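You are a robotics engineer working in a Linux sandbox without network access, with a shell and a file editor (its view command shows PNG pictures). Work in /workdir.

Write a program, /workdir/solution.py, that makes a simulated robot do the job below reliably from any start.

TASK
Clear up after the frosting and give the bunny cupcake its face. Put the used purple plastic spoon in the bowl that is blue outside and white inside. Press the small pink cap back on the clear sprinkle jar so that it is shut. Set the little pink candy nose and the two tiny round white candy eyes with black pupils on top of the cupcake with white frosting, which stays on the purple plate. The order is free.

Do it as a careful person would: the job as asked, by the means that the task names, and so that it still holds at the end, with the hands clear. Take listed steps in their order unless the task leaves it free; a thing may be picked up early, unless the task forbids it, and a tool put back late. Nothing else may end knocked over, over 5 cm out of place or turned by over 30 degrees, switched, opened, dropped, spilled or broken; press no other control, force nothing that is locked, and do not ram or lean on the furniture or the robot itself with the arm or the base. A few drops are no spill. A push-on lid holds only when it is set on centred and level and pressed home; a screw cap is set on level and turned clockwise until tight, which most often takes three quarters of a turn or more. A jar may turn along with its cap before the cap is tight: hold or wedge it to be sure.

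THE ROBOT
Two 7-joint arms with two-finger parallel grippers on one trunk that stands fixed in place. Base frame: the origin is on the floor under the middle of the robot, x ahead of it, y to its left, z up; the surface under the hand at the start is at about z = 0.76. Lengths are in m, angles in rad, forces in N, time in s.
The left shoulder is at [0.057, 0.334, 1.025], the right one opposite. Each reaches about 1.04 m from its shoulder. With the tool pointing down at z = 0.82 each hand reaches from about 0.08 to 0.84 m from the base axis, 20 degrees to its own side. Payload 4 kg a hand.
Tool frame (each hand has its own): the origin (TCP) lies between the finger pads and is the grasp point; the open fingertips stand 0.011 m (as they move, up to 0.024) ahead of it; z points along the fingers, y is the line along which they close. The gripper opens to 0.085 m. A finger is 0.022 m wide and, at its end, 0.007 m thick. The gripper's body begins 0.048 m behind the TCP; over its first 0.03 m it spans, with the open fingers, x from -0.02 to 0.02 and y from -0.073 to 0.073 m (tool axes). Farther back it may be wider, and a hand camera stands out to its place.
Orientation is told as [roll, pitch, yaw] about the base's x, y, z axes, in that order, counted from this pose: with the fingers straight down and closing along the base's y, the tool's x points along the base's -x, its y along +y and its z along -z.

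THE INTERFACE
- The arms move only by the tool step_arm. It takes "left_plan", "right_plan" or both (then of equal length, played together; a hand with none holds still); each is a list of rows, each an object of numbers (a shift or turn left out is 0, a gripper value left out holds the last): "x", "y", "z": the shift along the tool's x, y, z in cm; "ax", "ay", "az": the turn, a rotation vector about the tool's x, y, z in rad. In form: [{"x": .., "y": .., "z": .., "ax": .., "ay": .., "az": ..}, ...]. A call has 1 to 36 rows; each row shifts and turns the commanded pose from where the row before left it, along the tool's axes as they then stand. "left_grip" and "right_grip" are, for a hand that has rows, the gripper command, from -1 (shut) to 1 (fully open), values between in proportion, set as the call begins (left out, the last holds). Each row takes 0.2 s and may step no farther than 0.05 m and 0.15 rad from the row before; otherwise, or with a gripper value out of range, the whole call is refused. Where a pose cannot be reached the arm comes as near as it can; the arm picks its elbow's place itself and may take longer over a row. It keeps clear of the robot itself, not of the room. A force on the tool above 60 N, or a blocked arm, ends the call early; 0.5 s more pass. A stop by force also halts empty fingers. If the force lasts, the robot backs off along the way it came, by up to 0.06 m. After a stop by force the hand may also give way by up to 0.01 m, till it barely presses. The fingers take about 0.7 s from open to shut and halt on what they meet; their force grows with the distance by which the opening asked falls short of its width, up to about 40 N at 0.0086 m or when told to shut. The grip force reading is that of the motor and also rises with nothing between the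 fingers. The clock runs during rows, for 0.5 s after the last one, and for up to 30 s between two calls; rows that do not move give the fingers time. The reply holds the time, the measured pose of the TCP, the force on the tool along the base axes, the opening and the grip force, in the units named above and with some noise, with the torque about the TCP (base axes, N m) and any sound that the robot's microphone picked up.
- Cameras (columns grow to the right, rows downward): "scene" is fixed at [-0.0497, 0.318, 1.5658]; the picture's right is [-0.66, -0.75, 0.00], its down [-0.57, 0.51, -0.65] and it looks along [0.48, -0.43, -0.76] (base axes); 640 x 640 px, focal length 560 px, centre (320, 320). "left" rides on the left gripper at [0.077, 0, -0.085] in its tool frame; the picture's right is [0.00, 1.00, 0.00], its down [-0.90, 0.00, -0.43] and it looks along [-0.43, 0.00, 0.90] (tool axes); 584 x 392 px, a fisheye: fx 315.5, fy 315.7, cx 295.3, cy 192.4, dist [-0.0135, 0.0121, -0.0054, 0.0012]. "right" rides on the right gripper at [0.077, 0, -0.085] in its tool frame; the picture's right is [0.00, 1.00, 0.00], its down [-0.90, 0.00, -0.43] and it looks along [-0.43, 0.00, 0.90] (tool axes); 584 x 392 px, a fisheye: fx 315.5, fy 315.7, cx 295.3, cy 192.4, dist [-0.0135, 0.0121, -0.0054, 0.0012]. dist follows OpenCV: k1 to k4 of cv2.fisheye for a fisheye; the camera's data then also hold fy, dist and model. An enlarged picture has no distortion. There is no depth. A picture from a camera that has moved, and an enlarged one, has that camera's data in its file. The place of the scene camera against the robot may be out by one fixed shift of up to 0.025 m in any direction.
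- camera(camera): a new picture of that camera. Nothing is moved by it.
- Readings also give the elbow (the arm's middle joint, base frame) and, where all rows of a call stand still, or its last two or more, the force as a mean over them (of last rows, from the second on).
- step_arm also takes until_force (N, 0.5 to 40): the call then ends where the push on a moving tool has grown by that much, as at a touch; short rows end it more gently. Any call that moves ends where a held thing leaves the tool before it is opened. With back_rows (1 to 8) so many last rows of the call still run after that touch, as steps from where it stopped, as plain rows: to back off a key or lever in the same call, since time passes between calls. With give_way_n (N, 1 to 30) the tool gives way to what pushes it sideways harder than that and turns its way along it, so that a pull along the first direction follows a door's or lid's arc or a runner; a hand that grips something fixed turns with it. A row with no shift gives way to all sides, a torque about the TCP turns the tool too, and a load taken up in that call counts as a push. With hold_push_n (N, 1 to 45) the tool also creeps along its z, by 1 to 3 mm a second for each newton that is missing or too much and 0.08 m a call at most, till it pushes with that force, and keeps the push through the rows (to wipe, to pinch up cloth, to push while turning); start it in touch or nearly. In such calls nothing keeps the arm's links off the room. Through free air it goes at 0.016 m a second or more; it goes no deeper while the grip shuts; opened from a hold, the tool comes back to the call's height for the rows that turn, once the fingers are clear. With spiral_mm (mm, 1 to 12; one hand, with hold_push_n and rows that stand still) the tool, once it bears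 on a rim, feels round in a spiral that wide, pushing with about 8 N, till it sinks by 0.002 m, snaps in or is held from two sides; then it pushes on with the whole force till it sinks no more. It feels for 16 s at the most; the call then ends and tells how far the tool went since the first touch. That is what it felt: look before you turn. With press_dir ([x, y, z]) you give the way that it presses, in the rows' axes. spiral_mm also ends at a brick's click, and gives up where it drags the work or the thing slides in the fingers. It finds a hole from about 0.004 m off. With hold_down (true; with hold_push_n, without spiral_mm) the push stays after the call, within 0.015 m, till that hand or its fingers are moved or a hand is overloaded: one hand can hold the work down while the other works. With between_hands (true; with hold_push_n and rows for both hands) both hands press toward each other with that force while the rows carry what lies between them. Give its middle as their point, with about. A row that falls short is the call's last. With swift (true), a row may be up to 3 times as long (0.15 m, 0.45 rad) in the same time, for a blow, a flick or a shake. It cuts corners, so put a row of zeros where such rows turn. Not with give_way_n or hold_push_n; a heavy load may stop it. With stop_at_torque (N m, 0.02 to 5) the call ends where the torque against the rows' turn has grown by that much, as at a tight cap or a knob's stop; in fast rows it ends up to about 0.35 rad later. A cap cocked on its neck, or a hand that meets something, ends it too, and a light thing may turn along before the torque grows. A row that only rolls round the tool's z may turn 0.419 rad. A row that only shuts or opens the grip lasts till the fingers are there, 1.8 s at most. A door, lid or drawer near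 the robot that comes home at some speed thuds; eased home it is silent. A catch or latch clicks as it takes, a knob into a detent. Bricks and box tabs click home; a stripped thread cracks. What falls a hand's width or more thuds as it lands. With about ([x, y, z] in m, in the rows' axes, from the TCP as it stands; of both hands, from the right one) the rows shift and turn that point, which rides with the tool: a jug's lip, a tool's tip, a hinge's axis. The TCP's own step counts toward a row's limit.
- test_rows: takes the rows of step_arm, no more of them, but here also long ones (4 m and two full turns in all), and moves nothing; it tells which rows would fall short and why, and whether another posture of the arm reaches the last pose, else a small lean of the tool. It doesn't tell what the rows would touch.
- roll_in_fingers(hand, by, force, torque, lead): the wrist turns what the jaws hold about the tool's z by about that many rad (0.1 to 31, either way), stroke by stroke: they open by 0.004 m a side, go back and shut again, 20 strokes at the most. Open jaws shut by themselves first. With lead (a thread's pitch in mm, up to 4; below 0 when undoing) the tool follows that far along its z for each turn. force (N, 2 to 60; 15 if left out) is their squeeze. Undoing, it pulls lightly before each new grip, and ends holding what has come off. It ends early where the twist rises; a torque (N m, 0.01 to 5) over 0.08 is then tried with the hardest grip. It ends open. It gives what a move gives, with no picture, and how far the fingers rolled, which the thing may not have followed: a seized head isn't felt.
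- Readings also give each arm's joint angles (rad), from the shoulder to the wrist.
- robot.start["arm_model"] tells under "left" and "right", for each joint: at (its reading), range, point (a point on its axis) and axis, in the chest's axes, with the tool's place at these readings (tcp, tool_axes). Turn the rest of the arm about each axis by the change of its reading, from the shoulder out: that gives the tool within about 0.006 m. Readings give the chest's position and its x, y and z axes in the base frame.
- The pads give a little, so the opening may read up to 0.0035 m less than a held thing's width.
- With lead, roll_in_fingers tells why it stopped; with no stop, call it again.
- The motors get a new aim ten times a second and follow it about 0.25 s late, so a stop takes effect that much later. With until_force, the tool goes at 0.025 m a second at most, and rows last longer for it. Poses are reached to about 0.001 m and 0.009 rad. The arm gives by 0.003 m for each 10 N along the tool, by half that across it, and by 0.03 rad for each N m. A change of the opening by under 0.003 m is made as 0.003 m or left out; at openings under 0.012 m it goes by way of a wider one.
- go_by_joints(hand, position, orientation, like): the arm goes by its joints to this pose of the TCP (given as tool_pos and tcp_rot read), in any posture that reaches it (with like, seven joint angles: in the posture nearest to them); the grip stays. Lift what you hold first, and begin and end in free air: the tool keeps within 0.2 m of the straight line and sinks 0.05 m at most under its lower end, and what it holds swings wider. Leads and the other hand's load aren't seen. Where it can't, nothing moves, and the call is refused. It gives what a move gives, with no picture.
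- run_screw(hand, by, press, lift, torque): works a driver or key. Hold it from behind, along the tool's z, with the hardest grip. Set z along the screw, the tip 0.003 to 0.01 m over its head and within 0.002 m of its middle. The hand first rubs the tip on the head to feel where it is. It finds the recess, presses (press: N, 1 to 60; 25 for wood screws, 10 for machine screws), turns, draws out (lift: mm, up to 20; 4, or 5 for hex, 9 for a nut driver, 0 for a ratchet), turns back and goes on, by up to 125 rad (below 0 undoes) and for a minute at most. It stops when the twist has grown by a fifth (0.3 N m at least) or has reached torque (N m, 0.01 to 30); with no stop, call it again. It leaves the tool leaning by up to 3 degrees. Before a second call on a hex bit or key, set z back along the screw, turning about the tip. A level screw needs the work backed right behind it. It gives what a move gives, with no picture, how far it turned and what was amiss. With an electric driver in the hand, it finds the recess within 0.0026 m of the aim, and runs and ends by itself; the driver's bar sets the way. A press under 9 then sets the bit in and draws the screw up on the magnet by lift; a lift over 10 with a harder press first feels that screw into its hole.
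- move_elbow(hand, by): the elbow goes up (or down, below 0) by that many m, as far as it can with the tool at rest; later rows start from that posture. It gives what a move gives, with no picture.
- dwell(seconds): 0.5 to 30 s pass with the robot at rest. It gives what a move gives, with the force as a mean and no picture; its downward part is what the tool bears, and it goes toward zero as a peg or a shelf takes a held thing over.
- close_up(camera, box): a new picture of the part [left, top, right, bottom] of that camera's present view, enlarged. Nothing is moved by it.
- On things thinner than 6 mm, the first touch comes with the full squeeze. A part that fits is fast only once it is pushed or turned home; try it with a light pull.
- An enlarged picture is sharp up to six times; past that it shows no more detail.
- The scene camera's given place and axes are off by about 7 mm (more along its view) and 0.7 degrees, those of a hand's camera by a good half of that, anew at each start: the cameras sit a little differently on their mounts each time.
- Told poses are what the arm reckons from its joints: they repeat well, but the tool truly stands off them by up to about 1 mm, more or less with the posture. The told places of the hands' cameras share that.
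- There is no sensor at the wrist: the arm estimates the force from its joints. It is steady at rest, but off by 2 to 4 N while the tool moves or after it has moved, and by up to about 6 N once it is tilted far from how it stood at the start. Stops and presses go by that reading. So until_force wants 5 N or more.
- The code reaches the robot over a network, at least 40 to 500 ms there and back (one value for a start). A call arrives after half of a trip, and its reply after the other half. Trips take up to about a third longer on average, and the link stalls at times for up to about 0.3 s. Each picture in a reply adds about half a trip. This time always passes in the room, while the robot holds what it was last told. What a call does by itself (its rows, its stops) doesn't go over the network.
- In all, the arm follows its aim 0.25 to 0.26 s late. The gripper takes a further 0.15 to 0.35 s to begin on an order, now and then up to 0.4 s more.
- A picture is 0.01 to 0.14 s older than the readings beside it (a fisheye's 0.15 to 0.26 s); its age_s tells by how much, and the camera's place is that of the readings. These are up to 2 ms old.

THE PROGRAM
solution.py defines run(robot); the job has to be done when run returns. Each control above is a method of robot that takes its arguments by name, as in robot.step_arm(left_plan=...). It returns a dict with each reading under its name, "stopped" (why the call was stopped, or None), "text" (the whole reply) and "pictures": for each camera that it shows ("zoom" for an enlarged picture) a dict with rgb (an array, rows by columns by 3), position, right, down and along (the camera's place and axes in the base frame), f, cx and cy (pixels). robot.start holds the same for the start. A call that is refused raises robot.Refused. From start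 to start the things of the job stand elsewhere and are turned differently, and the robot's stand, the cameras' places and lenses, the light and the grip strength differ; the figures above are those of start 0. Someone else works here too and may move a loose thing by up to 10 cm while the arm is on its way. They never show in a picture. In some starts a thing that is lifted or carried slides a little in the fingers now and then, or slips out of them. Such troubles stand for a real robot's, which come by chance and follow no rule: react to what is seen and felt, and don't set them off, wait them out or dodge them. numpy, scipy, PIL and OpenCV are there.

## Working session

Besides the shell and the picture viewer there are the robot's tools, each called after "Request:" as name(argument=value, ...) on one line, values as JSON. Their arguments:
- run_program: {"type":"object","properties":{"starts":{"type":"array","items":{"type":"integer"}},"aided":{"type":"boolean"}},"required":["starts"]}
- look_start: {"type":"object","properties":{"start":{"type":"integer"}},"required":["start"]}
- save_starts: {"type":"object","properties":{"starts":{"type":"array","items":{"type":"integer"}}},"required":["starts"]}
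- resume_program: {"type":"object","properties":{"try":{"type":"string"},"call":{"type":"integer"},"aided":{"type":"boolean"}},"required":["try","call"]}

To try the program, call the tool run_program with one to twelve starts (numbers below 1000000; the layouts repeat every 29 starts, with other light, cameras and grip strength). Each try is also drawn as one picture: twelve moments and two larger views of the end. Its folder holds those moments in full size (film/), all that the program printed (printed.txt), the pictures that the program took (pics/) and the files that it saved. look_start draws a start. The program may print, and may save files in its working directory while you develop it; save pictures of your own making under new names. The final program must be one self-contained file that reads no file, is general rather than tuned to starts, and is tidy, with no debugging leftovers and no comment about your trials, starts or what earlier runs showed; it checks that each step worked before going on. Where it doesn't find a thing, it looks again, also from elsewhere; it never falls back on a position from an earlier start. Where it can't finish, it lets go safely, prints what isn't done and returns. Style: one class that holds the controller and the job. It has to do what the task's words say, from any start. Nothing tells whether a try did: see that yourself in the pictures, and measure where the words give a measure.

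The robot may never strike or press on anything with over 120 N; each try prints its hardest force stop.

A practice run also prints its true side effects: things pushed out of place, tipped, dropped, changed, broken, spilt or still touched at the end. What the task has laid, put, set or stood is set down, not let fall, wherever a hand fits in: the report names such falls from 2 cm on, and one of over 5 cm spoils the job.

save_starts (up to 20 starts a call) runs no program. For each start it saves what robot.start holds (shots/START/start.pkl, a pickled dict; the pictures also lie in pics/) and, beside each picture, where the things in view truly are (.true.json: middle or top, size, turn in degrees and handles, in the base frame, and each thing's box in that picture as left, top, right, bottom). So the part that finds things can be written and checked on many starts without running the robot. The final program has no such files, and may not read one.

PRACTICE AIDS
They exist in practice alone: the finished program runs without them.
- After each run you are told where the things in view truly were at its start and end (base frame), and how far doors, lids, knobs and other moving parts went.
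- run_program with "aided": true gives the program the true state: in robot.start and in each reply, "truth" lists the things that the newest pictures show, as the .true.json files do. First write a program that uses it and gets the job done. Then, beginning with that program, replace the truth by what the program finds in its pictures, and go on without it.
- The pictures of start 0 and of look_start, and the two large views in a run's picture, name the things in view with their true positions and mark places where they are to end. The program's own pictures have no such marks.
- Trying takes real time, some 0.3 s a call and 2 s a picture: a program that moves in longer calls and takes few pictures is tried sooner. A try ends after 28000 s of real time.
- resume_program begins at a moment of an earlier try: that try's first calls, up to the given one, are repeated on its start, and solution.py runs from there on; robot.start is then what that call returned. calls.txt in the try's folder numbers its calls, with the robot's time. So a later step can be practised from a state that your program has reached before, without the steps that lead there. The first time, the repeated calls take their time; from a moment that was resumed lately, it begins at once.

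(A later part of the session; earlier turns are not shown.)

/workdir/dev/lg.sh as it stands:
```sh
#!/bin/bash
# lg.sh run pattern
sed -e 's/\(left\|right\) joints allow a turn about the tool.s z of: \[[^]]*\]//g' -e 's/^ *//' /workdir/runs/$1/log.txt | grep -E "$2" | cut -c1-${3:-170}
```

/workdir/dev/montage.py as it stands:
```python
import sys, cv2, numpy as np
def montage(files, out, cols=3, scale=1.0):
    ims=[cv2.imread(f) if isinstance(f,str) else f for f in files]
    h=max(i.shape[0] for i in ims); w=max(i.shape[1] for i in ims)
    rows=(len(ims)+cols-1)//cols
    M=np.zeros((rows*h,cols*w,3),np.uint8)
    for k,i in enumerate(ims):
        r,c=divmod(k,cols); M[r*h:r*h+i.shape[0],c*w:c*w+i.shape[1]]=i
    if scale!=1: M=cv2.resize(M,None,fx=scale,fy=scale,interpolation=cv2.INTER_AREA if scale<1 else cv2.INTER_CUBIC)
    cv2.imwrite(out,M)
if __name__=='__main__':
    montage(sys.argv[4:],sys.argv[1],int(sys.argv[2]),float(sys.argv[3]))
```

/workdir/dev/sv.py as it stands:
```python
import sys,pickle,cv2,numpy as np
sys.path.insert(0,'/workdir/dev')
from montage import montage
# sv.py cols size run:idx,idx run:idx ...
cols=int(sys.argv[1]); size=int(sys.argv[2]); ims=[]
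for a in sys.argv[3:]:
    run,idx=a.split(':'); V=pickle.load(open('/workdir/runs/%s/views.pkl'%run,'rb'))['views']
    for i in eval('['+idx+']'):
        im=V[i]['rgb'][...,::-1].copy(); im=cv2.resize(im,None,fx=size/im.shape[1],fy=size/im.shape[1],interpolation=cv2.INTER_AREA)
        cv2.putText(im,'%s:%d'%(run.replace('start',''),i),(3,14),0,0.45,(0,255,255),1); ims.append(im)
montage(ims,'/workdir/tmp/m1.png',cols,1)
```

```bash
cd /workdir; python3 dev/sv.py 4 330 013_start4:91,90 013_start13:58,57; dev/lg.sh 013_start4 "." 160 | grep -B3 -A3 "VIEW 91"
```

```text
#184 l t367.6 n7 [0.6707 0.1580 0.9203] F [0.9, 0.0, -1.0] w 0.0197 g0.1 
#185 VIEW 90
> measure left eye [0.6564 0.1203 0.7620]
#186 VIEW 91
> candies eye [0.6564 0.1203 0.7620] 0.0120
< candies () fit (0.3100) cpu0.0
> candies blank [0.6564 0.1203 0.7620] 0.0120
```

View /workdir/tmp/m1.png

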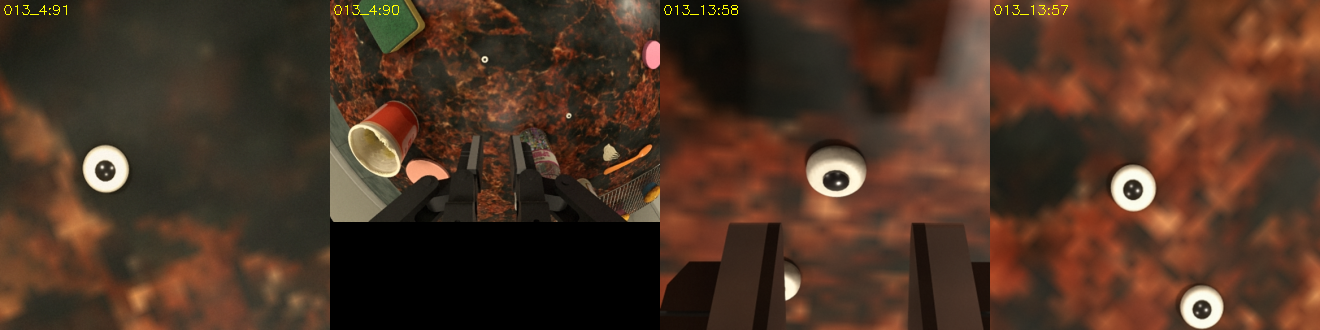

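```bash
cd /workdir; ls; ls src dev; wc -l src/*; cat src/00_head* src/05_move* src/10_camera*
```

```text
dev
pics
runs
shots
solution.py
src
start0
tmp
dev:
aided1.py
build.sh
core.py
geo.py
helpers.py
lg.sh
montage.py
off.py
showviews.py
sv.py
t_cal.py
t_candy.py
t_col.py
t_col2.py
t_crop.py
t_det.py
t_dim.py
t_fe.py
t_fing.py
t_lab.py
t_lay.py
t_map.py
t_ov.py
t_rebase.py
t_rel.py
t_tab.py
t_wb.py
wrap.py

src:
00_head.py
05_move.py
10_camera.py
20_find.py
30_room.py
40_look.py
50_job.py
90_run.py
   56 src/00_head.py
  141 src/05_move.py
  175 src/10_camera.py
  150 src/20_find.py
   79 src/30_room.py
  209 src/40_look.py
  226 src/50_job.py
    4 src/90_run.py
 1040 total
"""Shuts the sprinkle jar, gives the cupcake its face and puts the spoon in the bowl."""
import cv2
import numpy as np
from scipy import ndimage
from scipy.optimize import least_squares, minimize
from scipy.spatial.transform import Rotation

PI = np.pi
UP = np.array([0.0, 0.0, 1.0])
RAISED = np.array([0.0, 0.0, 1.0, 0.0, 0.0])
HANDS = ("left", "right")
SIDE = {"left": 1.0, "right": -1.0}
SHOULDER = np.array([0.06, 0.33, 1.025])
ARM_LENGTH = 0.727  # shoulder to wrist, with the elbow still a little bent
HAND_LENGTH = 0.31  # wrist to TCP
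TABLE = 0.76
AREA = (0.16, 0.96, -0.76, 0.64)
LEVELS = np.array([4, 12, 20, 28, 36, 46, 56, 66, 78, 90, 105, 120, 140, 160, 175, 190]) / 1000

# Radius and height of the things; the cupcake's height is with its plate.
SIZE = {"cap": (0.0264, 0.010), "jar": (0.0262, 0.104), "bowl": (0.075, 0.068), "cupcake": (0.038, 0.051),
        "nose": (0.006, 0.005), "eye": (0.0045, 0.004), "spoon": (0.0725, 0.012)}
LABEL = (0.0615, 0.084)  # heights of the edges of the label's light band
# Opening on the way down, opening asked for the hold, height of the last look before a thing is taken.
GRIPS = {"cap": (0.068, 0.050, 0.03), "nose": (0.022, 0.006, 0.02), "eye": (0.018, 0.0076, 0.02),
         "spoon": (0.028, 0.003, 0.07)}
# Places of the face's parts, from the middle of the frosting.
FACE = {"nose": [(0.021, 0.0)], "eye": [(0.005, 0.016), (0.005, -0.016)]}
# Poses are (x, y, z, yaw, lean): the TCP's place, its turn about the vertical, its tilt about the closing line.
SURVEY = {"left": [(0.52, 0.40, 1.03, 1.5 * PI), (0.52, 0.20, 1.00, 1.5 * PI), (0.58, 0.18, 1.03, PI),
                   (0.52, 0.22, 1.03, 0.5 * PI), (0.52, 0.00, 1.00, 0.5 * PI)],
          "right": [(0.52, -0.02, 1.00, 1.5 * PI), (0.52, -0.28, 1.03, 1.5 * PI), (0.55, -0.32, 1.03, PI),
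                    (0.52, -0.20, 1.00, 0.5 * PI), (0.52, -0.48, 1.03, 0.5 * PI)]}


class CupcakeJob:
    """The controller and the job. A step that goes wrong raises RuntimeError and is tried anew."""

    def __init__(self, robot):
        self.robot = robot
        self.state = robot.start
        self.lens = {}
        for hand in HANDS:
            view, (place, turn) = robot.start["pictures"][hand], self.pose(hand)
            self.lens[hand] = dict(view, hand=hand, turn=turn, from_tcp=(view["position"] - place) @ self.axes(view))
        self.mount = {hand: np.zeros(6) for hand in HANDS}
        self.gain = {hand: np.ones(3) for hand in HANDS}
        self.middle = {}
        self.votes = None
        self.known = {kind: [] for kind in SIZE}
        self.face = {kind: [] for kind in FACE}
        self.load = None
        self.snapped = False
        self.overturned = False
        self.spoon_way = None
        self.finished = set()

    # ---------------------------------------------------------------- moving

    @staticmethod
    def turn(yaw, lean=0.0):
        return Rotation.from_euler("yz", [lean, yaw]).as_matrix() @ np.diag([-1.0, 1.0, -1.0])

    @staticmethod
    def apart(a, b):
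        return float(np.hypot(a[0] - b[0], a[1] - b[1]))

    def pose(self, hand):
        turn = Rotation.from_euler("xyz", self.state[hand + "_tcp_rot"]).as_matrix() @ self.turn(0)
        return np.array(self.state[hand + "_tool_pos"], float), turn

    def width(self, hand):
        return self.state[hand + "_width"]

    def where(self, hand):
        """The hand's present pose; the yaw is counted on through the wrist's whole range."""
        place, turn = self.pose(hand)
        forearm = place - HAND_LENGTH * turn[:, 2] - self.state[hand + "_elbow"]
        about = np.arctan2(forearm[1], forearm[0]) + PI - SIDE[hand] * self.state[hand + "_joint angles"][6]
        yaw = np.arctan2(-turn[0, 1], turn[1, 1])
        return np.array([*place, about + (yaw - about + PI) % (2 * PI) - PI, np.arctan2(turn[2, 0], -turn[2, 2])])

    @staticmethod
    def shoulder(hand):
        return SHOULDER * [1, SIDE[hand], 1]

    def yaws(self, hand, place):
        """The least and the greatest yaw that the wrist allows over a place."""
        way = place[:3] - self.shoulder(hand)
        return np.arctan2(way[1], way[0]) + np.array([0.9, 2 * PI - 0.9])

    def in_reach(self, hand, pose):
        """The pose, drawn toward the shoulder as far as is needed to reach it."""
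        arm = pose[:3] - HAND_LENGTH * self.turn(*pose[3:])[:, 2] - self.shoulder(hand)
        out = np.hypot(arm[0], arm[1])
        excess = max(out - np.sqrt(ARM_LENGTH ** 2 - arm[2] ** 2), 0)
        return pose - np.append(arm[:2] / out * excess, np.zeros(3))

    def holding(self, point, yaw, lean, offset):
        """The pose at which a point given in the tool frame lies at a point of the room."""
        return np.array([*(point - self.turn(yaw, lean) @ offset), yaw, lean])

    def rows(self, hand, path, pace):
        place, turn = self.pose(hand)
        last, rows = self.where(hand), []
        for goal in path:
            count = max(np.linalg.norm((goal - last)[:3]) / pace, np.abs(goal - last)[3:].sum() / 0.12, 1)
            for pose in np.linspace(last, goal, int(np.ceil(count)) + 1)[1:]:
                new = self.turn(*pose[3:])
                values = (*(100 * turn.T @ (pose[:3] - place)), *Rotation.from_matrix(turn.T @ new).as_rotvec())
                rows.append(dict(zip(("x", "y", "z", "ax", "ay", "az"), map(float, values))))
                place, turn = pose[:3], new
            last = goal
        return rows

    def play(self, plans, rest=0, width=None, **limits):
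        """Plays rows, then some still ones. Tells whether a touch that was asked for ended them."""
        count = max(map(len, plans.values())) + rest
        for first in range(0, count, 36):
            call = {hand + "_plan": (rows + [{"x": 0.0}] * count)[first:min(first + 36, count)]
                    for hand, rows in plans.items()}
            if width is not None:
                call.update({hand + "_grip": float(np.clip(width / 0.0425 - 1, -1, 1)) for hand in plans})
            self.state = self.robot.step_arm(**call, **limits)
            self.snapped |= any(line.startswith("heard") and "snap" in line for line in self.state["text"].split("\n"))
            why = self.state["stopped"] or ""
            if "as much as was asked" in why:
                return True
            if "left the tool" in why:
                self.lose()
            if why or "out of reach" in self.state["text"]:
                raise RuntimeError(why or "a pose is out of reach")
        return False

    def move(self, hand, pose, pace=0.04, rest=3, **options):
        return self.play({hand: self.rows(hand, [pose], pace)}, rest, **options)

    def shift(self, hand, way, pace, rest=0, **options):
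        """Shifts the commanded pose without turning it."""
        count = int(np.ceil(np.linalg.norm(way) / pace))
        row = dict(zip("xyz", map(float, 100 * self.pose(hand)[1].T @ way / count)))
        return self.play({hand: [row] * count}, rest, **options)

    def settle(self, hand, pose):
        """Takes out what is left of the way to a pose; the arm doesn't follow the smallest steps."""
        for _ in range(2):
            miss = pose[:3] - self.pose(hand)[0]
            if np.linalg.norm(miss) > 0.0008:
                self.shift(hand, miss, 0.005, rest=3)

    def lower(self, hand, pose):
        """Comes down to a pose through what should be free air."""
        if self.move(hand, pose, pace=0.005, until_force=9):
            raise RuntimeError("the hand met something on its way down")

    def touch(self, hand, depth, force=5, pace=0.001):
        return self.shift(hand, -depth * UP, pace, until_force=force)

    def grip(self, hand, width, rest=4):
        self.play({hand: []}, rest, width)

    def rise(self, hand, by, pace=0.02, **options):
        self.move(hand, self.in_reach(hand, self.where(hand) + by * RAISED), pace, **options)

    def travel(self, hand, goal, width=None):
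        """Goes to a pose, or as far over it as is needed, on a level that clears all that lies on the way."""
        gap, pace, bends = (0.016, 0.02, (0, 0.06, -0.06, 0.12, -0.12)) if self.load else (0.02, 0.03, (0,))
        relief, = self.relief([pace])
        body = self.body(max(self.width(hand), width or 0))
        start = self.where(hand)
        count = int(max(self.apart(start, goal) / pace, np.abs(goal - start)[3:].sum() / 0.12)) + 2
        across = np.cross(UP, (goal - start)[:3]) / max(self.apart(start, goal), 0.1)
        routes = []
        for bend in bends:
            path = np.linspace(start, goal, count)
            path[:, :3] += bend * np.sin(np.linspace(0, PI, count))[:, None] * across
            need = [self.lowest(pose, body, relief) + gap for pose in path]
            path[:, 2] = max(*need, start[2], goal[2])
            routes.append((path[0, 2] + 0.2 * abs(bend), [*path, goal + max(need[-1] - goal[2], 0) * RAISED]))
        path = min(routes, key=lambda route: route[0])[1]
        self.play({hand: self.rows(hand, [self.in_reach(hand, pose) for pose in path], 1.4 * pace)}, 3, width)

    def hover(self, hand, pose, width=None):
        self.travel(hand, pose, width)
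        if self.where(hand)[2] > pose[2] + 0.002:
            self.lower(hand, pose)

    def park(self, hand):
        goal = np.array([0.36, 0.44 * SIDE[hand], 1.04, PI, 0])
        if np.linalg.norm(self.pose(hand)[0] - goal[:3]) > 0.05:
            self.travel(hand, goal)

    def hand_for(self, *places):
        """The hand that reaches these places best; the other one makes room."""
        hand = min(HANDS, key=lambda hand: max(self.apart(place, self.shoulder(hand)) for place in places))
        self.park(HANDS[1 - HANDS.index(hand)])
        return hand

    # ---------------------------------------------------------------- cameras

    @staticmethod
    def axes(view):
        return np.column_stack([view["right"], view["down"], view["along"]])

    def eye_of(self, view, mount=None):
        """Place and axes (columns right, down, along) of a view, with the mount's error taken out."""
        mount = self.mount[view["hand"]] if mount is None else mount
        axes = self.axes(view)
        return view["position"] + axes @ mount[:3], axes @ Rotation.from_rotvec(mount[3:]).as_matrix()

    @staticmethod
    def fisheye(view, angle):
        k, s = view["dist"], angle * angle
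        return angle * (1 + s * (k[0] + s * (k[1] + s * (k[2] + s * k[3]))))

    def pixels(self, view, points):
        place, axes = self.eye_of(view)
        x, y, z = np.moveaxis(((points - place) @ axes).astype(np.float32), -1, 0)
        if "dist" in view:
            off = np.hypot(x, y) + 1e-9
            scale = self.fisheye(view, np.minimum(np.arctan2(off, z), 1.4)) / off
        else:
            scale = 1 / np.maximum(z, 1e-6)
        return np.stack([view["cx"] + view["f"] * x * scale,
                         view["cy"] + view.get("fy", view["f"]) * y * scale], -1).astype(np.float32)

    def rays(self, view, pixels):
        """Directions of pixels in the camera's own axes."""
        x = (pixels[..., 0] - view["cx"]) / view["f"]
        y = (pixels[..., 1] - view["cy"]) / view.get("fy", view["f"])
        if "dist" not in view:
            return np.stack([x, y, np.ones_like(x)], -1)
        off = np.hypot(x, y) + 1e-9
        angle = off.copy()
        for _ in range(4):
            angle += off - self.fisheye(view, angle)
        return np.stack([np.sin(angle) * x / off, np.sin(angle) * y / off, np.cos(angle)], -1)

    def on_plane(self, view, rays, z, mount=None):
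        place, axes = self.eye_of(view, mount)
        way = rays @ axes.T
        return place + way * ((z - place[2]) / np.minimum(way[..., 2:], -1e-3))

    @staticmethod
    def sample(image, pixels):
        flat = pixels.reshape(-1, pixels.shape[-2], 2)
        out = cv2.remap(image, flat, None, cv2.INTER_LINEAR)
        return out.reshape(pixels.shape[:-1] + image.shape[2:])

    @staticmethod
    def grid(bounds, step, z):
        """Points of a level map; its rows run along the base's x, its columns along y."""
        x, y = np.meshgrid(np.arange(bounds[0], bounds[1] + step / 2, step),
                           np.arange(bounds[2], bounds[3] + step / 2, step), indexing="ij")
        return np.stack([x, y, np.full_like(x, z)], -1)

    @staticmethod
    def around(point, half):
        return point[0] - half, point[0] + half, point[1] - half, point[1] + half

    def unroll(self, view, points, layer="rgb"):
        """What a view shows at these points, and where the hand leaves it in sight."""
        pixels = self.pixels(view, points)
        return self.sample(view[layer], pixels), self.sample(view["clear"], pixels) > 250

    @staticmethod
    def reach(width):
        """How far the fingertips stand ahead of the TCP."""
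        return float(np.interp(width, [0, 0.021, 0.04, 0.054, 0.068, 0.085],
                               [0.0239, 0.0243, 0.0228, 0.0205, 0.0175, 0.0114]))

    def hand_boxes(self, width):
        """The hand as boxes (low and high corner) in its tool frame; the fingers come first."""
        half, tip = width / 2, self.reach(width)
        boxes = []
        for low, high in (([-0.011, half, tip - 0.038], [0.011, half + 0.007, tip]),
                          ([-0.013, half + 0.006, tip - 0.045], [0.013, half + 0.0135, tip - 0.006]),
                          ([-0.019, min(half, 0.02), tip - 0.062], [0.019, half + 0.033, tip - 0.040])):
            boxes += [(low, high), ([low[0], -high[1], low[2]], [high[0], -low[1], high[2]])]
        boxes += [([-0.021, -0.060, -0.056], [0.021, 0.060, -0.036]),
                  ([-0.021, -0.073, -0.095], [0.021, 0.073, -0.052]),
                  ([-0.040, -0.040, -0.200], [0.040, 0.040, -0.093]),
                  ([-0.055, -0.018, -0.200], [-0.030, 0.018, -0.082]),
                  ([0.030, -0.017, -0.200], [0.099, 0.017, -0.081]),
                  ([0.030, -0.046, -0.200], [0.078, 0.046, -0.133])]
        return np.array(boxes)

    def clear_mask(self, view):
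        """255 where the camera looks past its own fingers."""
        rows, cols = view["rgb"].shape[:2]
        pixels = np.stack(np.meshgrid(np.arange(1.5, cols, 4), np.arange(1.5, rows, 4)), -1)
        place, axes = self.eye_of(view)
        tcp, turn = view["tool"]
        way = self.rays(view, pixels) @ (turn.T @ axes).T + 1e-9
        origin = turn.T @ (place - tcp)
        margin = 0.002 if self.mount[view["hand"]].any() else 0.007
        clear = np.ones(way.shape[:2], bool)
        for low, high in self.hand_boxes(view["width"])[:8]:
            a, b = (low - margin - origin) / way, (high + margin - origin) / way
            clear &= np.minimum(a, b).max(-1) > np.maximum(a, b).min(-1)
        return cv2.resize(clear.astype(np.uint8) * 255, (cols, rows), interpolation=cv2.INTER_NEAREST)

    def white_balance(self, views):
        """Gains for red, green and blue that make the light sides of the fingers a plain grey."""
        greys = []
        for view in views:
            place, turn = view["tool"]
            sides = [[0.011, side * (view["width"] / 2 + 0.004), z] for side in (-1, 1) for z in np.linspace(-0.018, 0.004, 12)]
            greys += list(self.unroll(view, place + np.array([sides]) @ turn.T)[0][0])
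        grey = np.median(greys, 0) + 0.5
        return grey.mean() / grey

    def table_matches(self, views, slack):
        """Patches of the table's pattern seen in two views, as {(view, view): (rays, rays)}."""
        step, half = 0.0015, 13
        points = self.grid(AREA, step, TABLE)
        wide = half + slack
        maps = []
        for view in views:
            rgb, seen = self.unroll(view, points)
            grey = np.log(rgb.astype(np.float32) @ np.float32([0.5, 0.3, 0.2]) + 20)
            whole = cv2.erode(seen.astype(np.uint8), np.ones((2 * wide + 1,) * 2, np.uint8), borderValue=0)
            maps.append((cv2.GaussianBlur(grey, (0, 0), 0.7) - cv2.GaussianBlur(grey, (0, 0), 4), whole))
        places = np.array([self.eye_of(view)[0] for view in views])
        pairs = {}
        for r in range(wide, points.shape[0] - wide, 22):
            for c in range(wide, points.shape[1] - wide, 22):
                far = np.linalg.norm(places - points[r, c], axis=1)
                good = [i for i in np.argsort(far) if maps[i][1][r, c] and far[i] < 0.52]
                for j in good[1:]:
                    patch = maps[good[0]][0][r - half:r + half + 1, c - half:c + half + 1]
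                    if np.percentile(np.abs(patch), 40) < 0.015:
                        break
                    fit = cv2.matchTemplate(maps[j][0][r - wide:r + wide + 1, c - wide:c + wide + 1],
                                            patch, cv2.TM_CCOEFF_NORMED)
                    peak = self.peak(fit)
                    if fit.max() > 0.7 and 0 < min(peak) and max(peak) < 2 * slack:
                        shift = np.append((peak - slack) * step, 0)
                        pairs.setdefault((good[0], j), []).append((points[r, c], points[r, c] + shift))
        return {pair: [self.rays(views[i], self.pixels(views[i], np.array(spots)[:, k]).astype(float))
                       for k, i in enumerate(pair)] for pair, spots in pairs.items()}

    @staticmethod
    def peak(score):
        """Row and column of a map's highest point, between its cells."""
        r, c = np.unravel_index(np.argmax(score), score.shape)
        spot = np.array([r, c], float)
        if 0 < r < score.shape[0] - 1 and 0 < c < score.shape[1] - 1:
            for k, (a, b, d) in enumerate((score[r - 1:r + 2, c], score[r, c - 1:c + 2])):
                spot[k] += 0.5 * (a - d) / min(a - 2 * b + d, -1e-9)
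        return spot

    def calibrate(self, views):
        """Finds how the hand cameras sit on their mounts: all views must agree on the table's pattern."""
        def misses(guess):
            mounts = dict(zip(HANDS, guess.reshape(2, 6)))
            out = [guess / np.tile(np.repeat([0.004, 0.007], 3), 2)]
            for pair, rays in matches.items():
                a, b = (self.on_plane(views[i], ray, TABLE, mounts[views[i]["hand"]])
                        for i, ray in zip(pair, rays))
                out.append((a - b)[:, :2].ravel() / 0.001)
            return np.concatenate(out)

        for slack, losses in ((14, ("soft_l1", "cauchy")), (3, ("cauchy",))):
            matches = self.table_matches(views, slack)
            guess = np.concatenate([self.mount[hand] for hand in HANDS])
            for loss in losses:
                guess = least_squares(misses, guess, loss=loss, x_scale=0.005).x
            self.mount = dict(zip(HANDS, guess.reshape(2, 6)))
            self.gain = {hand: self.white_balance([view for view in views if view["hand"] == hand]) for hand in HANDS}
            for view in views:
                self.prepare(view)
```

```bash
cd /workdir; cat src/20_find*
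```

```text
    # ---------------------------------------------------------------- finding things

    def prepare(self, view):
        """Adds to a view the layers by which things are told apart."""
        gain = self.gain[view["hand"]]
        rgb = np.minimum(view["rgb"] * gain / 255, gain.min()).astype(np.float32)
        rgb = cv2.GaussianBlur(rgb, (0, 0), 0.6 if "dist" in view else 1.0)
        hue, sat, val = cv2.split(cv2.cvtColor(rgb, cv2.COLOR_RGB2HSV))
        red, green, blue = cv2.split(rgb)

        def tone(low, high, least, most=1.0, dim=0.15):
            return ((hue - low) % 360 < high - low) & (sat >= least) & (sat <= most) & (val > dim)

        def spread(a, b):
            return cv2.blur(a * b, (7, 7)) - cv2.blur(a, (7, 7)) * cv2.blur(b, (7, 7))

        warm, cool = red - green, (red + green) / 2 - blue
        ww, cc, wc = spread(warm, warm), spread(cool, cool), spread(warm, cool)
        colours = np.sqrt(np.maximum((ww + cc) / 2 - np.sqrt((ww - cc) ** 2 / 4 + wc ** 2), 0))
        mean = cv2.blur(rgb, (9, 9))
        drab = (mean.max(-1) < 0.55) & (mean.min(-1) > 0.55 * mean.max(-1))
        layers = {"pale": rgb.min(-1), "green": green, "light": np.log(green + 0.03), "blush": warm / (red + 0.02),
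                  "sprinkles": drab * np.clip(colours / max(np.median(colours), 0.003) - 1.3, 0, 1),
                  "white": tone(25, 130, 0, 0.35, 0.35) | tone(0, 360, 0, 0.16, 0.42),
                  "salmon": tone(-30, 14, 0.12, 0.6, 0.25), "pink": tone(-62, -14, 0.11, 0.55, 0.22),
                  "violet": tone(-105, -77, 0.35), "plate": tone(-75, -40, 0.35),
                  "mint": tone(135, 185, 0.35, dim=0.3), "blue": tone(195, 245, 0.45, dim=0.1)}
        rough = spread(val, val) > 0.012 ** 2
        table = tone(0, 360, 0, 0.33, -1) & (val < 0.4) | (val < 0.1)
        table |= tone(-14, 42, 0.2, dim=0) & (val < 0.8) & (rough | (val < 0.3)) & (layers["pale"] < 0.3)
        layers["table"] = cv2.morphologyEx(table.astype(np.uint8), cv2.MORPH_OPEN, np.ones((3, 3), np.uint8))
        view.update({name: layer.astype(np.float32) for name, layer in layers.items()})
        view["clear"] = self.clear_mask(view)
        return view

    @staticmethod
    def ring(inner, outer, step):
        span = np.arange(-int(outer / step), int(outer / step) + 1) * step
        radius = np.hypot(span[:, None], span[None])
        return ((radius >= inner) & (radius <= outer)).astype(np.uint8)

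    def ring_mean(self, image, inner, outer, step):
        kernel = self.ring(inner, outer, step).astype(np.float32)
        return cv2.filter2D(image, -1, kernel / kernel.sum(), borderType=cv2.BORDER_CONSTANT)

    def fuse(self, views, layer, points):
        """Mean of a layer over the views that see each point, near views counting most; and where any does."""
        total, weight = np.zeros((2,) + points.shape[:-1], np.float32)
        for view in views:
            value, seen = self.unroll(view, points, layer)
            share = seen / np.linalg.norm(points - self.eye_of(view)[0], axis=-1) ** 3
            total += value * share
            weight += share
        return total / np.maximum(weight, 1e-6), (weight > 0).astype(np.float32)

    def share(self, views, layer, points, *rings):
        """For each ring about each point of a map, how much of it shows a layer."""
        value, seen = self.fuse(views, layer, points)
        step = points[1, 0, 0] - points[0, 0, 0]
        return [self.ring_mean(value, *ring, step) / np.maximum(self.ring_mean(seen, *ring, step), 0.7)
                for ring in rings]

    def score_cap(self, views, points):
        inside, outside = self.share(views, "pink", points, (0, 0.025), (0.032, 0.04))
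        return inside - outside

    def score_bowl(self, views, points):
        inside, outside = self.share(views, "white", points, (0.03, 0.072), (0.08, 0.09))
        spoon, = self.share(views, "violet", points, (0.03, 0.072))
        blue, = self.share(views, "blue", points, (0.06, 0.1))
        return inside + spoon - 1.2 * outside + np.minimum(5 * blue, 0.1)

    def score_cupcake(self, views, points):
        inside, outside = self.share(views, "white", points, (0, 0.03), (0.042, 0.05))
        plate, = self.share(views, "plate", points, (0.042, 0.065))
        return (inside - outside) * np.minimum(plate / 0.3, 1)

    def score_jar(self, views, points):
        """An upright tube full of many colours, with a lighter label above them."""
        heights = TABLE + np.array([0.02, 0.04, 0.068, 0.078, 0.093])
        total, count = np.zeros((2,) + points.shape[:-1], np.float32)
        for view in views:
            way = self.eye_of(view)[0] - points
            angles = np.arctan2(way[..., 1], way[..., 0]) + np.array([-0.8, 0, 0.8])[:, None, None]
            wall = points * [1, 1, 0] + SIZE["jar"][0] * np.stack([np.cos(angles), np.sin(angles), 0 * angles], -1)
            pixels = self.pixels(view, wall + heights[:, None, None, None, None] * UP)
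            light, clear = (self.sample(layer, pixels) for layer in (np.log(view["pale"] + 0.1), view["clear"]))
            band = light[2:4].mean((0, 1)) - (light[:2].mean((0, 1)) + light[4].mean(0)) / 2
            total += np.clip(band / 0.3, 0, 1) * (clear > 250).all((0, 1))
            count += (clear > 250).all((0, 1))
        filling, = self.share(views, "sprinkles", points - 0.04 * UP, (0, 0.02))
        return filling * (0.3 + 0.7 * total / np.maximum(count, min(len(views), 2)))

    def score_candy(self, views, points, kind):
        """A light spot of a candy's size, white for an eye and reddish for the nose."""
        step = points[1, 0, 0] - points[0, 0, 0]
        radius = SIZE[kind][0]
        rim = self.ring(radius + 0.004, radius + 0.0055, step)
        lifts, blush = [], 0
        for view in views:
            pale, seen = self.unroll(view, points, "pale")
            ground = (cv2.dilate(pale, rim) + 2 * self.ring_mean(pale, radius + 0.003, radius + 0.0055, step)) / 3
            lift = (self.ring_mean(pale, 0, radius - 0.0005, step) - ground) / 0.35
            lifts.append(np.clip(lift, 0, 1.2) * cv2.erode(seen.astype(np.uint8), rim))
            blush += lifts[-1] * self.ring_mean(self.unroll(view, points, "blush")[0], 0, 0.003, step)
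        blush /= np.sum(lifts, 0) + 1e-6
        suits = (0.16 - blush) / 0.08 if kind == "eye" else (blush - 0.05) / 0.08
        return np.sort(lifts, 0)[-3:].mean(0) * np.clip(suits, 0, 1)

    def spoons(self, views, points):
        """Long violet shapes, each as its middle and the way from its handle to its head."""
        step = points[1, 0, 0] - points[0, 0, 0]
        mask = (self.fuse(views, "violet", points)[0] > 0.4).astype(np.uint8)
        labels, count = ndimage.label(cv2.morphologyEx(mask, cv2.MORPH_CLOSE, self.ring(0, 0.008, step)))
        found = []
        for label in 1 + np.argsort(-ndimage.sum(mask, labels, range(1, count + 1)))[:3]:
            body = points[labels == label]
            if len(body) * step ** 2 < 0.0008:
                continue
            way = np.linalg.svd(body - body.mean(0), full_matrices=False)[2][0]
            along = (body - body.mean(0)) @ way
            across = (body - body.mean(0)) @ np.cross(UP, way)
            low, high = along.min(), along.max()
            if 0.115 < high - low < 0.175:
                wide = [np.ptp(across[np.abs(along - end) < 0.04]) for end in (low, high)]
                found.append((body.mean(0) + way * (low + high) / 2, way * np.sign(wide[1] - wide[0] + 1e-9)))
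        return found

    def spot(self, kind, views, bounds=AREA):
        """Likely places of a thing in these views, the likeliest first."""
        step, z, least = {"cap": (0.002, 0.006, 0.5), "bowl": (0.003, 0.068, 0.7), "jar": (0.004, 0.07, 0.22),
                          "cupcake": (0.002, 0.042, 0.5), "spoon": (0.002, 0.005, 0),
                          "nose": (0.0012, 0.003, 0.5), "eye": (0.0012, 0.002, 0.6)}[kind]
        points = self.grid(bounds, step, TABLE + z)
        if kind == "spoon":
            return [middle for middle, _ in self.spoons(views, points)]
        if kind in FACE:
            score = self.score_candy(views, points, kind)
        else:
            score = getattr(self, "score_" + kind)(views, points)
        found = []
        self.scores = []
        while len(found) < 4 and score.max() > least:
            self.scores.append(round(float(score.max()), 2))
            near = np.linalg.norm(points - points.reshape(-1, 3)[np.argmax(score)], axis=-1) < 2 * SIZE[kind][0]
            weight = np.maximum(score - 0.85 * score.max(), 0) * near
            found.append((points * weight[..., None]).sum((0, 1)) / weight.sum())
            score[near] = 0
        return found
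```

```bash
cd /workdir; cat src/30_room* src/40_look*
```

```text
    # ---------------------------------------------------------------- room for the hand

    def carve(self, view):
        """Counts for each cell over the table how many views show it and look through it, and sums their colours."""
        points = self.grid(AREA, 0.005, TABLE) + LEVELS[:-1, None, None, None] * UP
        pixels = self.pixels(view, points)
        seen = self.sample(view["clear"], pixels) > 250
        through = self.sample(view["table"], pixels) > 0.5
        through |= (self.sample(view["plate"] + view["mint"], pixels) > 0.5) & (points[..., 2] > TABLE + 0.019)
        blush, pale = (self.sample(view[layer], pixels) for layer in ("blush", "pale"))
        self.votes += seen * np.array([seen, through, blush, pale, blush ** 2 + pale ** 2])

    def relief(self, margins, without=None):
        """Height maps of what stands on the table, widened by each margin; without is a (place, radius) to leave out."""
        seen, through, blush, pale, squares = self.votes
        solid = (seen >= 2) & (through <= seen // 5)
        agreed = squares * seen - blush ** 2 - pale ** 2 < (0.08 * seen) ** 2
        solid = ndimage.binary_opening(solid & (agreed | (LEVELS[:-1, None, None] < 0.05)), np.ones((1, 3, 3)))
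        coarse = (solid * LEVELS[1:, None, None]).max(0).astype(np.float32)
        points = self.grid(AREA, 0.002, TABLE)
        height = cv2.resize(coarse, points.shape[1::-1], interpolation=cv2.INTER_NEAREST)

        def disc(place, radius):
            return np.hypot(points[..., 0] - place[0], points[..., 1] - place[1]) <= radius

        things = [(place, *SIZE[kind]) for kind in ("bowl", "jar", "cupcake") for place in self.known[kind][:1]]
        for place, radius, top in things:
            height[disc(place, radius + 0.012)] = np.minimum(height[disc(place, radius + 0.012)], top)
        things += [(place, *SIZE[kind]) for kind in ("nose", "eye", "cap") for place in self.known[kind][:2]]
        things += [(place, SIZE[kind][0], SIZE["cupcake"][1] + 0.012) for kind in FACE for place in self.face[kind]]
        if without:
            height[disc(*without)] = 0
        for place, radius, top in things:
            if not without or self.apart(place, without[0]) > 0.005:
                height[disc(place, radius)] = np.maximum(height[disc(place, radius)], top)
        return [TABLE + cv2.dilate(height, self.ring(0, margin + 1e-6, 0.002)) for margin in margins]

    def body(self, width, sight=False):
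        """Points on the underside of the hand and of its load, in the tool frame; with sight, the camera's line too."""
        parts = [self.load["shape"]] if self.load else []
        for index, (low, high) in enumerate(self.hand_boxes(width)):
            step = 0.003 if index < 4 else 0.007
            x, y = (np.linspace(low[k], high[k], int((high[k] - low[k]) / step) + 2) for k in (0, 1))
            parts.append(np.stack(np.meshgrid(x, y, high[2]), -1).reshape(-1, 3))
        if sight:
            parts.append(np.linspace([0.012, 0, 0.004], [0.077, 0, -0.085], 20))
        return np.concatenate(parts)

    def lowest(self, pose, body, relief):
        """How low the TCP can come at a pose before the hand meets something."""
        points = body @ self.turn(*pose[3:]).T
        cells = np.round((points[:, :2] + pose[:2] - AREA[::2]) / 0.002).astype(int)
        cells = np.clip(cells, 0, np.array(relief.shape) - 1)
        return float((relief[cells[:, 0], cells[:, 1]] - points[:, 2]).max())

    def best_pose(self, hand, poses, width, without):
        """Of these poses, the one in reach that leaves the hand most room, leans least and is turned least."""
        reliefs = self.relief((0.002, 0.004, 0.008, 0.014, 0.022), without)
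        body = self.body(width, sight=True)
        now = self.where(hand)[3]

        def cost(pose):
            least, most = self.yaws(hand, pose)
            if not least <= pose[3] <= most:
                return np.inf
            above = pose + 0.012 * RAISED
            clash = [np.clip(self.lowest(pose, body, relief) - pose[2] - 0.001, 0, 0.02) for relief in reliefs]
            return (np.dot(np.sqrt(clash), [60, 30, 10, 3, 1]) + 3000 * self.apart(above, self.in_reach(hand, above))
                    + 5 * abs(pose[4]) + 0.03 * abs(pose[3] - now) + 0.03 * abs(pose[3] - (least + most) / 2))

        return min(poses, key=cost)

    def stances(self, hand, place, leans=(0, 0.07, 0.13, 0.2, 0.28, -0.13, -0.28)):
        return [(yaw, lean) for yaw in np.linspace(*self.yaws(hand, place) + [0.05, -0.05], 45) for lean in leans]

    def tips(self, hand, width, lean):
        """The point between the fingers, in the tool frame, at the height of their lowest corner."""
        return np.array([0, self.middle[hand], self.reach(width) + 0.011 * np.tan(abs(lean))])

    # ---------------------------------------------------------------- looking

    def picture(self, hand, reply):
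        """The picture of a reply. Its place is reckoned from the TCP's, so that both share their small errors."""
        view, = reply["pictures"].values()
        position = self.pose(hand)[0] + self.axes(view) @ self.lens[hand]["from_tcp"]
        return self.prepare(dict(view, position=position, hand=hand, tool=self.pose(hand), width=self.width(hand)))

    def look(self, hand):
        return self.picture(hand, self.robot.camera(camera=hand))

    def zoom(self, hand, point, half):
        """An enlarged picture of what lies within half of a point."""
        lens, (place, turn) = self.lens[hand], self.pose(hand)
        view = dict(lens, **{axis: turn @ lens["turn"].T @ lens[axis] for axis in ("right", "down", "along")})
        view["position"] = place + self.axes(view) @ lens["from_tcp"]
        size = np.array(lens["rgb"].shape[1::-1])
        span = np.clip(half * lens["f"] / np.linalg.norm(point - view["position"]), 40, size[1] / 2 - 1)
        middle = np.clip(self.pixels(view, point), span, size - span - 1)
        box = [int(value) for value in (*(middle - span), *(middle + span))]
        return self.picture(hand, self.robot.close_up(camera=hand, box=box))

    def finger_middle(self, hand):
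        """How far to the side of the TCP the camera sees the middle between its fingers' grey sides."""
        place, turn = self.pose(hand)
        view = self.zoom(hand, place + turn @ [0.011, 0, 0.005], 0.026)
        z, y = np.meshgrid(np.linspace(-0.008, 0.008, 30), np.arange(-0.024, 0.024, 0.0001), indexing="ij")
        grey = self.unroll(view, np.stack([0 * z + 0.011, y, z], -1) @ turn.T + place, "green")[0]
        grey = np.log(np.median(grey, 0) + 0.02)
        shifts = np.arange(-0.005, 0.005, 0.0001)
        score = 0
        for side in (-1, 1):
            for edge, inward in ((0.0015, 1), (0.0065, -1)):
                for off in (0.0002, 0.0006):
                    light, dark = (np.interp(shifts + side * (view["width"] / 2 + edge + sign * inward * off), y[0], grey)
                                   for sign in (1, -1))
                    score += np.clip(light - dark, 0, 0.4)
        return float(shifts[np.argmax(ndimage.gaussian_filter1d(score, 2))])

    def survey(self):
        """Looks over the whole table with both hands and notes where things seem to be."""
        self.play({hand: self.rows(hand, [self.in_reach(hand, np.maximum(self.where(hand), [-9, -9, 1, -9, -9]))], 0.04)
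                   for hand in HANDS}, 1)
        views = []
        for index in range(len(SURVEY["left"])):
            self.play({hand: self.rows(hand, [np.append(SURVEY[hand][index], 0)], 0.045) for hand in HANDS}, 3, 0.085)
            views += [self.look(hand) for hand in HANDS]
        if not self.middle:
            self.calibrate(views)
            self.play({hand: [] for hand in HANDS}, 6, 0.02)
            self.middle = {hand: self.finger_middle(hand) for hand in HANDS}
        self.votes = np.zeros((5, len(LEVELS) - 1) + self.grid(AREA, 0.005, TABLE).shape[:2], np.float32)
        for view in views:
            self.carve(view)
        self.known = {kind: self.spot(kind, views) for kind in SIZE}

    def fit_edges(self, view, layer, edges, starts, steps, spread, limit):
        """Fits a shape to where a layer falls off. edges(values) gives points on it and their outward ways."""
        def loss(values, spread):
            points, ways = edges(values)
            offsets = spread * np.array([[-0.15, -0.4, -1], [0.15, 0.4, 1]])
            level = self.unroll(view, points + offsets[..., None, None] * ways, layer)[0]
            return -np.clip((level[0] - level[1]) / limit, -0.3, 1).mean()

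        best = min(starts, key=lambda values: loss(values, spread))
        for scale in (1, 0.25):
            simplex = best + np.vstack([0 * best, scale * np.diag(steps)])
            best = minimize(loss, best, args=(scale * spread,), method="Nelder-Mead",
                            options={"initial_simplex": simplex, "xatol": 2e-5, "fatol": 1e-4}).x
        return best, -loss(best, spread)

    def measure_jar(self, view, guess, span):
        """The jar's axis, from the two edges of its label."""
        camera = self.eye_of(view)[0]

        def edges(centre):
            angles = np.arctan2(camera[1] - centre[1], camera[0] - centre[0]) + np.linspace(-1.05, 1.05, 25)
            arc = np.column_stack([centre + SIZE["jar"][0] * np.column_stack([np.cos(angles), np.sin(angles)]), 0 * angles])
            return (np.vstack([arc + (TABLE + z) * UP for z in LABEL]), np.repeat([-UP, UP], len(arc), 0))

        starts = self.grid(self.around(guess, span), 0.002, 0)[..., :2].reshape(-1, 2)
        centre, fit = self.fit_edges(view, "light", edges, starts, [0.001, 0.001], 0.008, 0.4)
        self.fit = fit
        return np.append(centre, TABLE + SIZE["jar"][1]) if fit > 0.45 else None

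    def measure_cap(self, view, guess, loose=False):
        """The cap's middle and, if its height and level are in doubt (loose), its tilt about the closing line."""
        camera, hinge = self.eye_of(view)[0], view["tool"][1][:, 1]
        angles = np.linspace(0, 2 * PI, 72, endpoint=False)
        circle = np.column_stack([np.cos(angles), np.sin(angles), 0 * angles])
        known = np.append(guess, 0)

        def edges(values):
            *centre, tilt = np.append(values, known[len(values):])
            turn = Rotation.from_rotvec(hinge * tilt).as_matrix()
            ways = circle @ turn.T
            near = ((camera - centre - SIZE["cap"][0] * ways) * ways).sum(1) > 0
            return centre + SIZE["cap"][0] * ways + np.where(near, -0.005, 0.004)[:, None] * turn[:, 2], ways

        starts = self.grid(self.around(guess, 0.014), 0.002, 0)[..., :2].reshape(-1, 2)
        best, fit = self.fit_edges(view, "pink", edges, starts, [0.001, 0.001], 0.003, 1)
        if loose:
            best, fit = self.fit_edges(view, "pink", edges, [np.append(best, known[2:])],
                                       [0.001, 0.001, 0.003, 0.06], 0.003, 1)
        self.fit = fit
        best = np.append(best, known[len(best):])
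        return (best[:3], best[3]) if fit > 0.55 else (None, 0)

    def candies(self, view, kind, middle, span):
        """Candies of a kind that lie within span of a point at the height of their middles, the nearest first.

        "eye" is an eye with its pupil up, "blank" one that shows only white."""
        step = 0.0003
        lift = {"eye": 0.0016, "blank": 0.0005, "nose": 0.0005}[kind]
        points = self.grid(self.around(middle, span + 0.012), step, middle[2] + lift)
        pale, salmon, white = (self.unroll(view, points, layer)[0] for layer in ("pale", "salmon", "white"))

        def rank(radius, share):
            angles = np.linspace(0, 2 * PI, 16, endpoint=False)
            moves = np.round(radius / step * np.column_stack([np.cos(angles), np.sin(angles)])).astype(int)
            return np.quantile([np.roll(pale, move, (0, 1)) for move in moves], share, axis=0)

        if kind == "eye":
            pupil, ball = self.ring_mean(pale, 0, 0.0017, step), rank(0.0029, 0.25)
            score = np.minimum((ball - pupil) / (ball + 0.12) / 0.55, 1.5) * (pupil < 0.55 * ball)
        elif kind == "blank":
            ball, ground = rank(0.0035, 0.15), rank(0.0058, 0.75)
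            score = (ball - ground) / (ball + 0.12) / 0.5 * (1 - self.ring_mean(salmon, 0, 0.0055, step))
        else:
            inside = self.ring_mean(salmon, 0, 0.005, step)
            paler = (rank(0.004, 0.3) - rank(0.008, 0.7)) / (rank(0.004, 0.3) + 0.12) / 0.4
            outside = np.minimum(self.ring_mean(salmon, 0.0075, 0.0095, step), 1 - np.clip(paler, 0, 1))
            glare = self.ring_mean(white, 0, 0.005, step) * np.minimum(inside / 0.3, 1)
            score = inside + glare * (1 - 0.5 * self.ring_mean(white, 0.0075, 0.0095, step)) - 2 * outside
        score = cv2.GaussianBlur(score.astype(np.float32), (0, 0), 1.5)
        score[np.linalg.norm((points - middle)[..., :2], axis=-1) > span] = 0
        found = []
        self.fit = [round(float(score.max()), 2)]
        while score.max() > 0.55:
            near = np.linalg.norm(points - points.reshape(-1, 3)[np.argmax(score)], axis=-1) < 0.0075
            weight = np.maximum(score - 0.8 * score.max(), 0) * near
            found.append((points * weight[..., None]).sum((0, 1)) / weight.sum() - lift * UP)
            score[near] = 0
        return sorted(found, key=lambda place: self.apart(place, middle))

    def measure(self, hand, kind, guess, view=None):
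        """The place of a thing that should be near guess, from a new close look; None if it isn't there."""
        if kind in FACE:
            middle = np.append(guess[:2], TABLE + SIZE[kind][1] / 2)
            view = self.zoom(hand, middle, 0.024)
            found = self.candies(view, kind, middle, 0.012)
            if kind == "eye":
                self.overturned = not found
                found = found or self.candies(view, "blank", middle, 0.012)
        elif kind == "jar":
            found = [self.measure_jar(self.zoom(hand, np.append(guess[:2], TABLE + 0.07), 0.06), guess, 0.028)]
        elif kind == "cap":
            middle = np.append(guess[:2], TABLE + 0.005)
            found = self.measure_cap(self.zoom(hand, middle, 0.05), middle)[:1]
        elif kind == "spoon":
            found = self.spoons([view or self.look(hand)], self.grid(self.around(guess, 0.12), 0.0015, TABLE + 0.005))
            self.spoon_way = found[0][1] if found else None
            found = [middle for middle, _ in found]
        else:
            found = self.spot(kind, [view or self.look(hand)], self.around(guess, SIZE[kind][0] + 0.06))
            found = [place for place in found if self.apart(place, guess) < 0.03]
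        return found[0] if found else None

    def peer(self, hand, kind, guess, swing=0.0):
        """Brings the hand's camera over a place and takes a picture."""
        ahead, height = {"jar": (-0.015, 0.195), "bowl": (0.09, 0.17), "cupcake": (0.065, 0.11)}.get(kind, (0.04, 0.16))
        least, most = self.yaws(hand, guess)
        now = self.where(hand)
        yaw = np.clip(now[3], least + 0.3, most - 0.3)
        yaw += swing if yaw < (least + most) / 2 else -swing
        if self.apart(guess, self.shoulder(hand)) > 0.64:
            yaw = (least + most) / 2 + swing / 3 - (PI / 2 if kind == "jar" else 0)
        point = np.append(guess[:2], TABLE + height)
        goal = self.holding(point - ahead * self.turn(yaw)[:, 0], yaw, now[4] if self.load else 0, np.zeros(3))
        self.travel(hand, goal, None if self.load else 0.02 if kind in FACE else 0.085)
        view = self.look(hand)
        self.carve(view)
        return view

    def find(self, kind, hand=None, partner=None):
        """Looks for a thing where it was seen, round about, from another side, and at last all over the table.

        Returns the hand that is over it, and its place."""
        for swing in (0, 1.8, None, 0, 1.8):
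            if swing is None:
                if self.load:
                    break
                self.survey()
                continue
            guesses, tried = list(self.known[kind]), []
            while guesses and len(tried) < 5:
                guess = guesses.pop(0)
                looker = hand or self.hand_for(guess, *self.known[partner][:1] if partner else ())
                view = self.peer(looker, kind, guess, swing)
                place = self.measure(looker, kind, guess, view)
                tried.append(guess)
                if place is not None:
                    self.known[kind] = [place] + [other for other in self.known[kind]
                                                  if min(self.apart(other, old) for old in tried + [place]) > 0.011]
                    return looker, place
                guesses = [other for other in self.spot(kind, [view], self.around(guess, SIZE[kind][0] + 0.15))[:2] + guesses
                           if min(self.apart(other, old) for old in tried) > 0.011]
        raise RuntimeError("the %s was not found" % kind)
```

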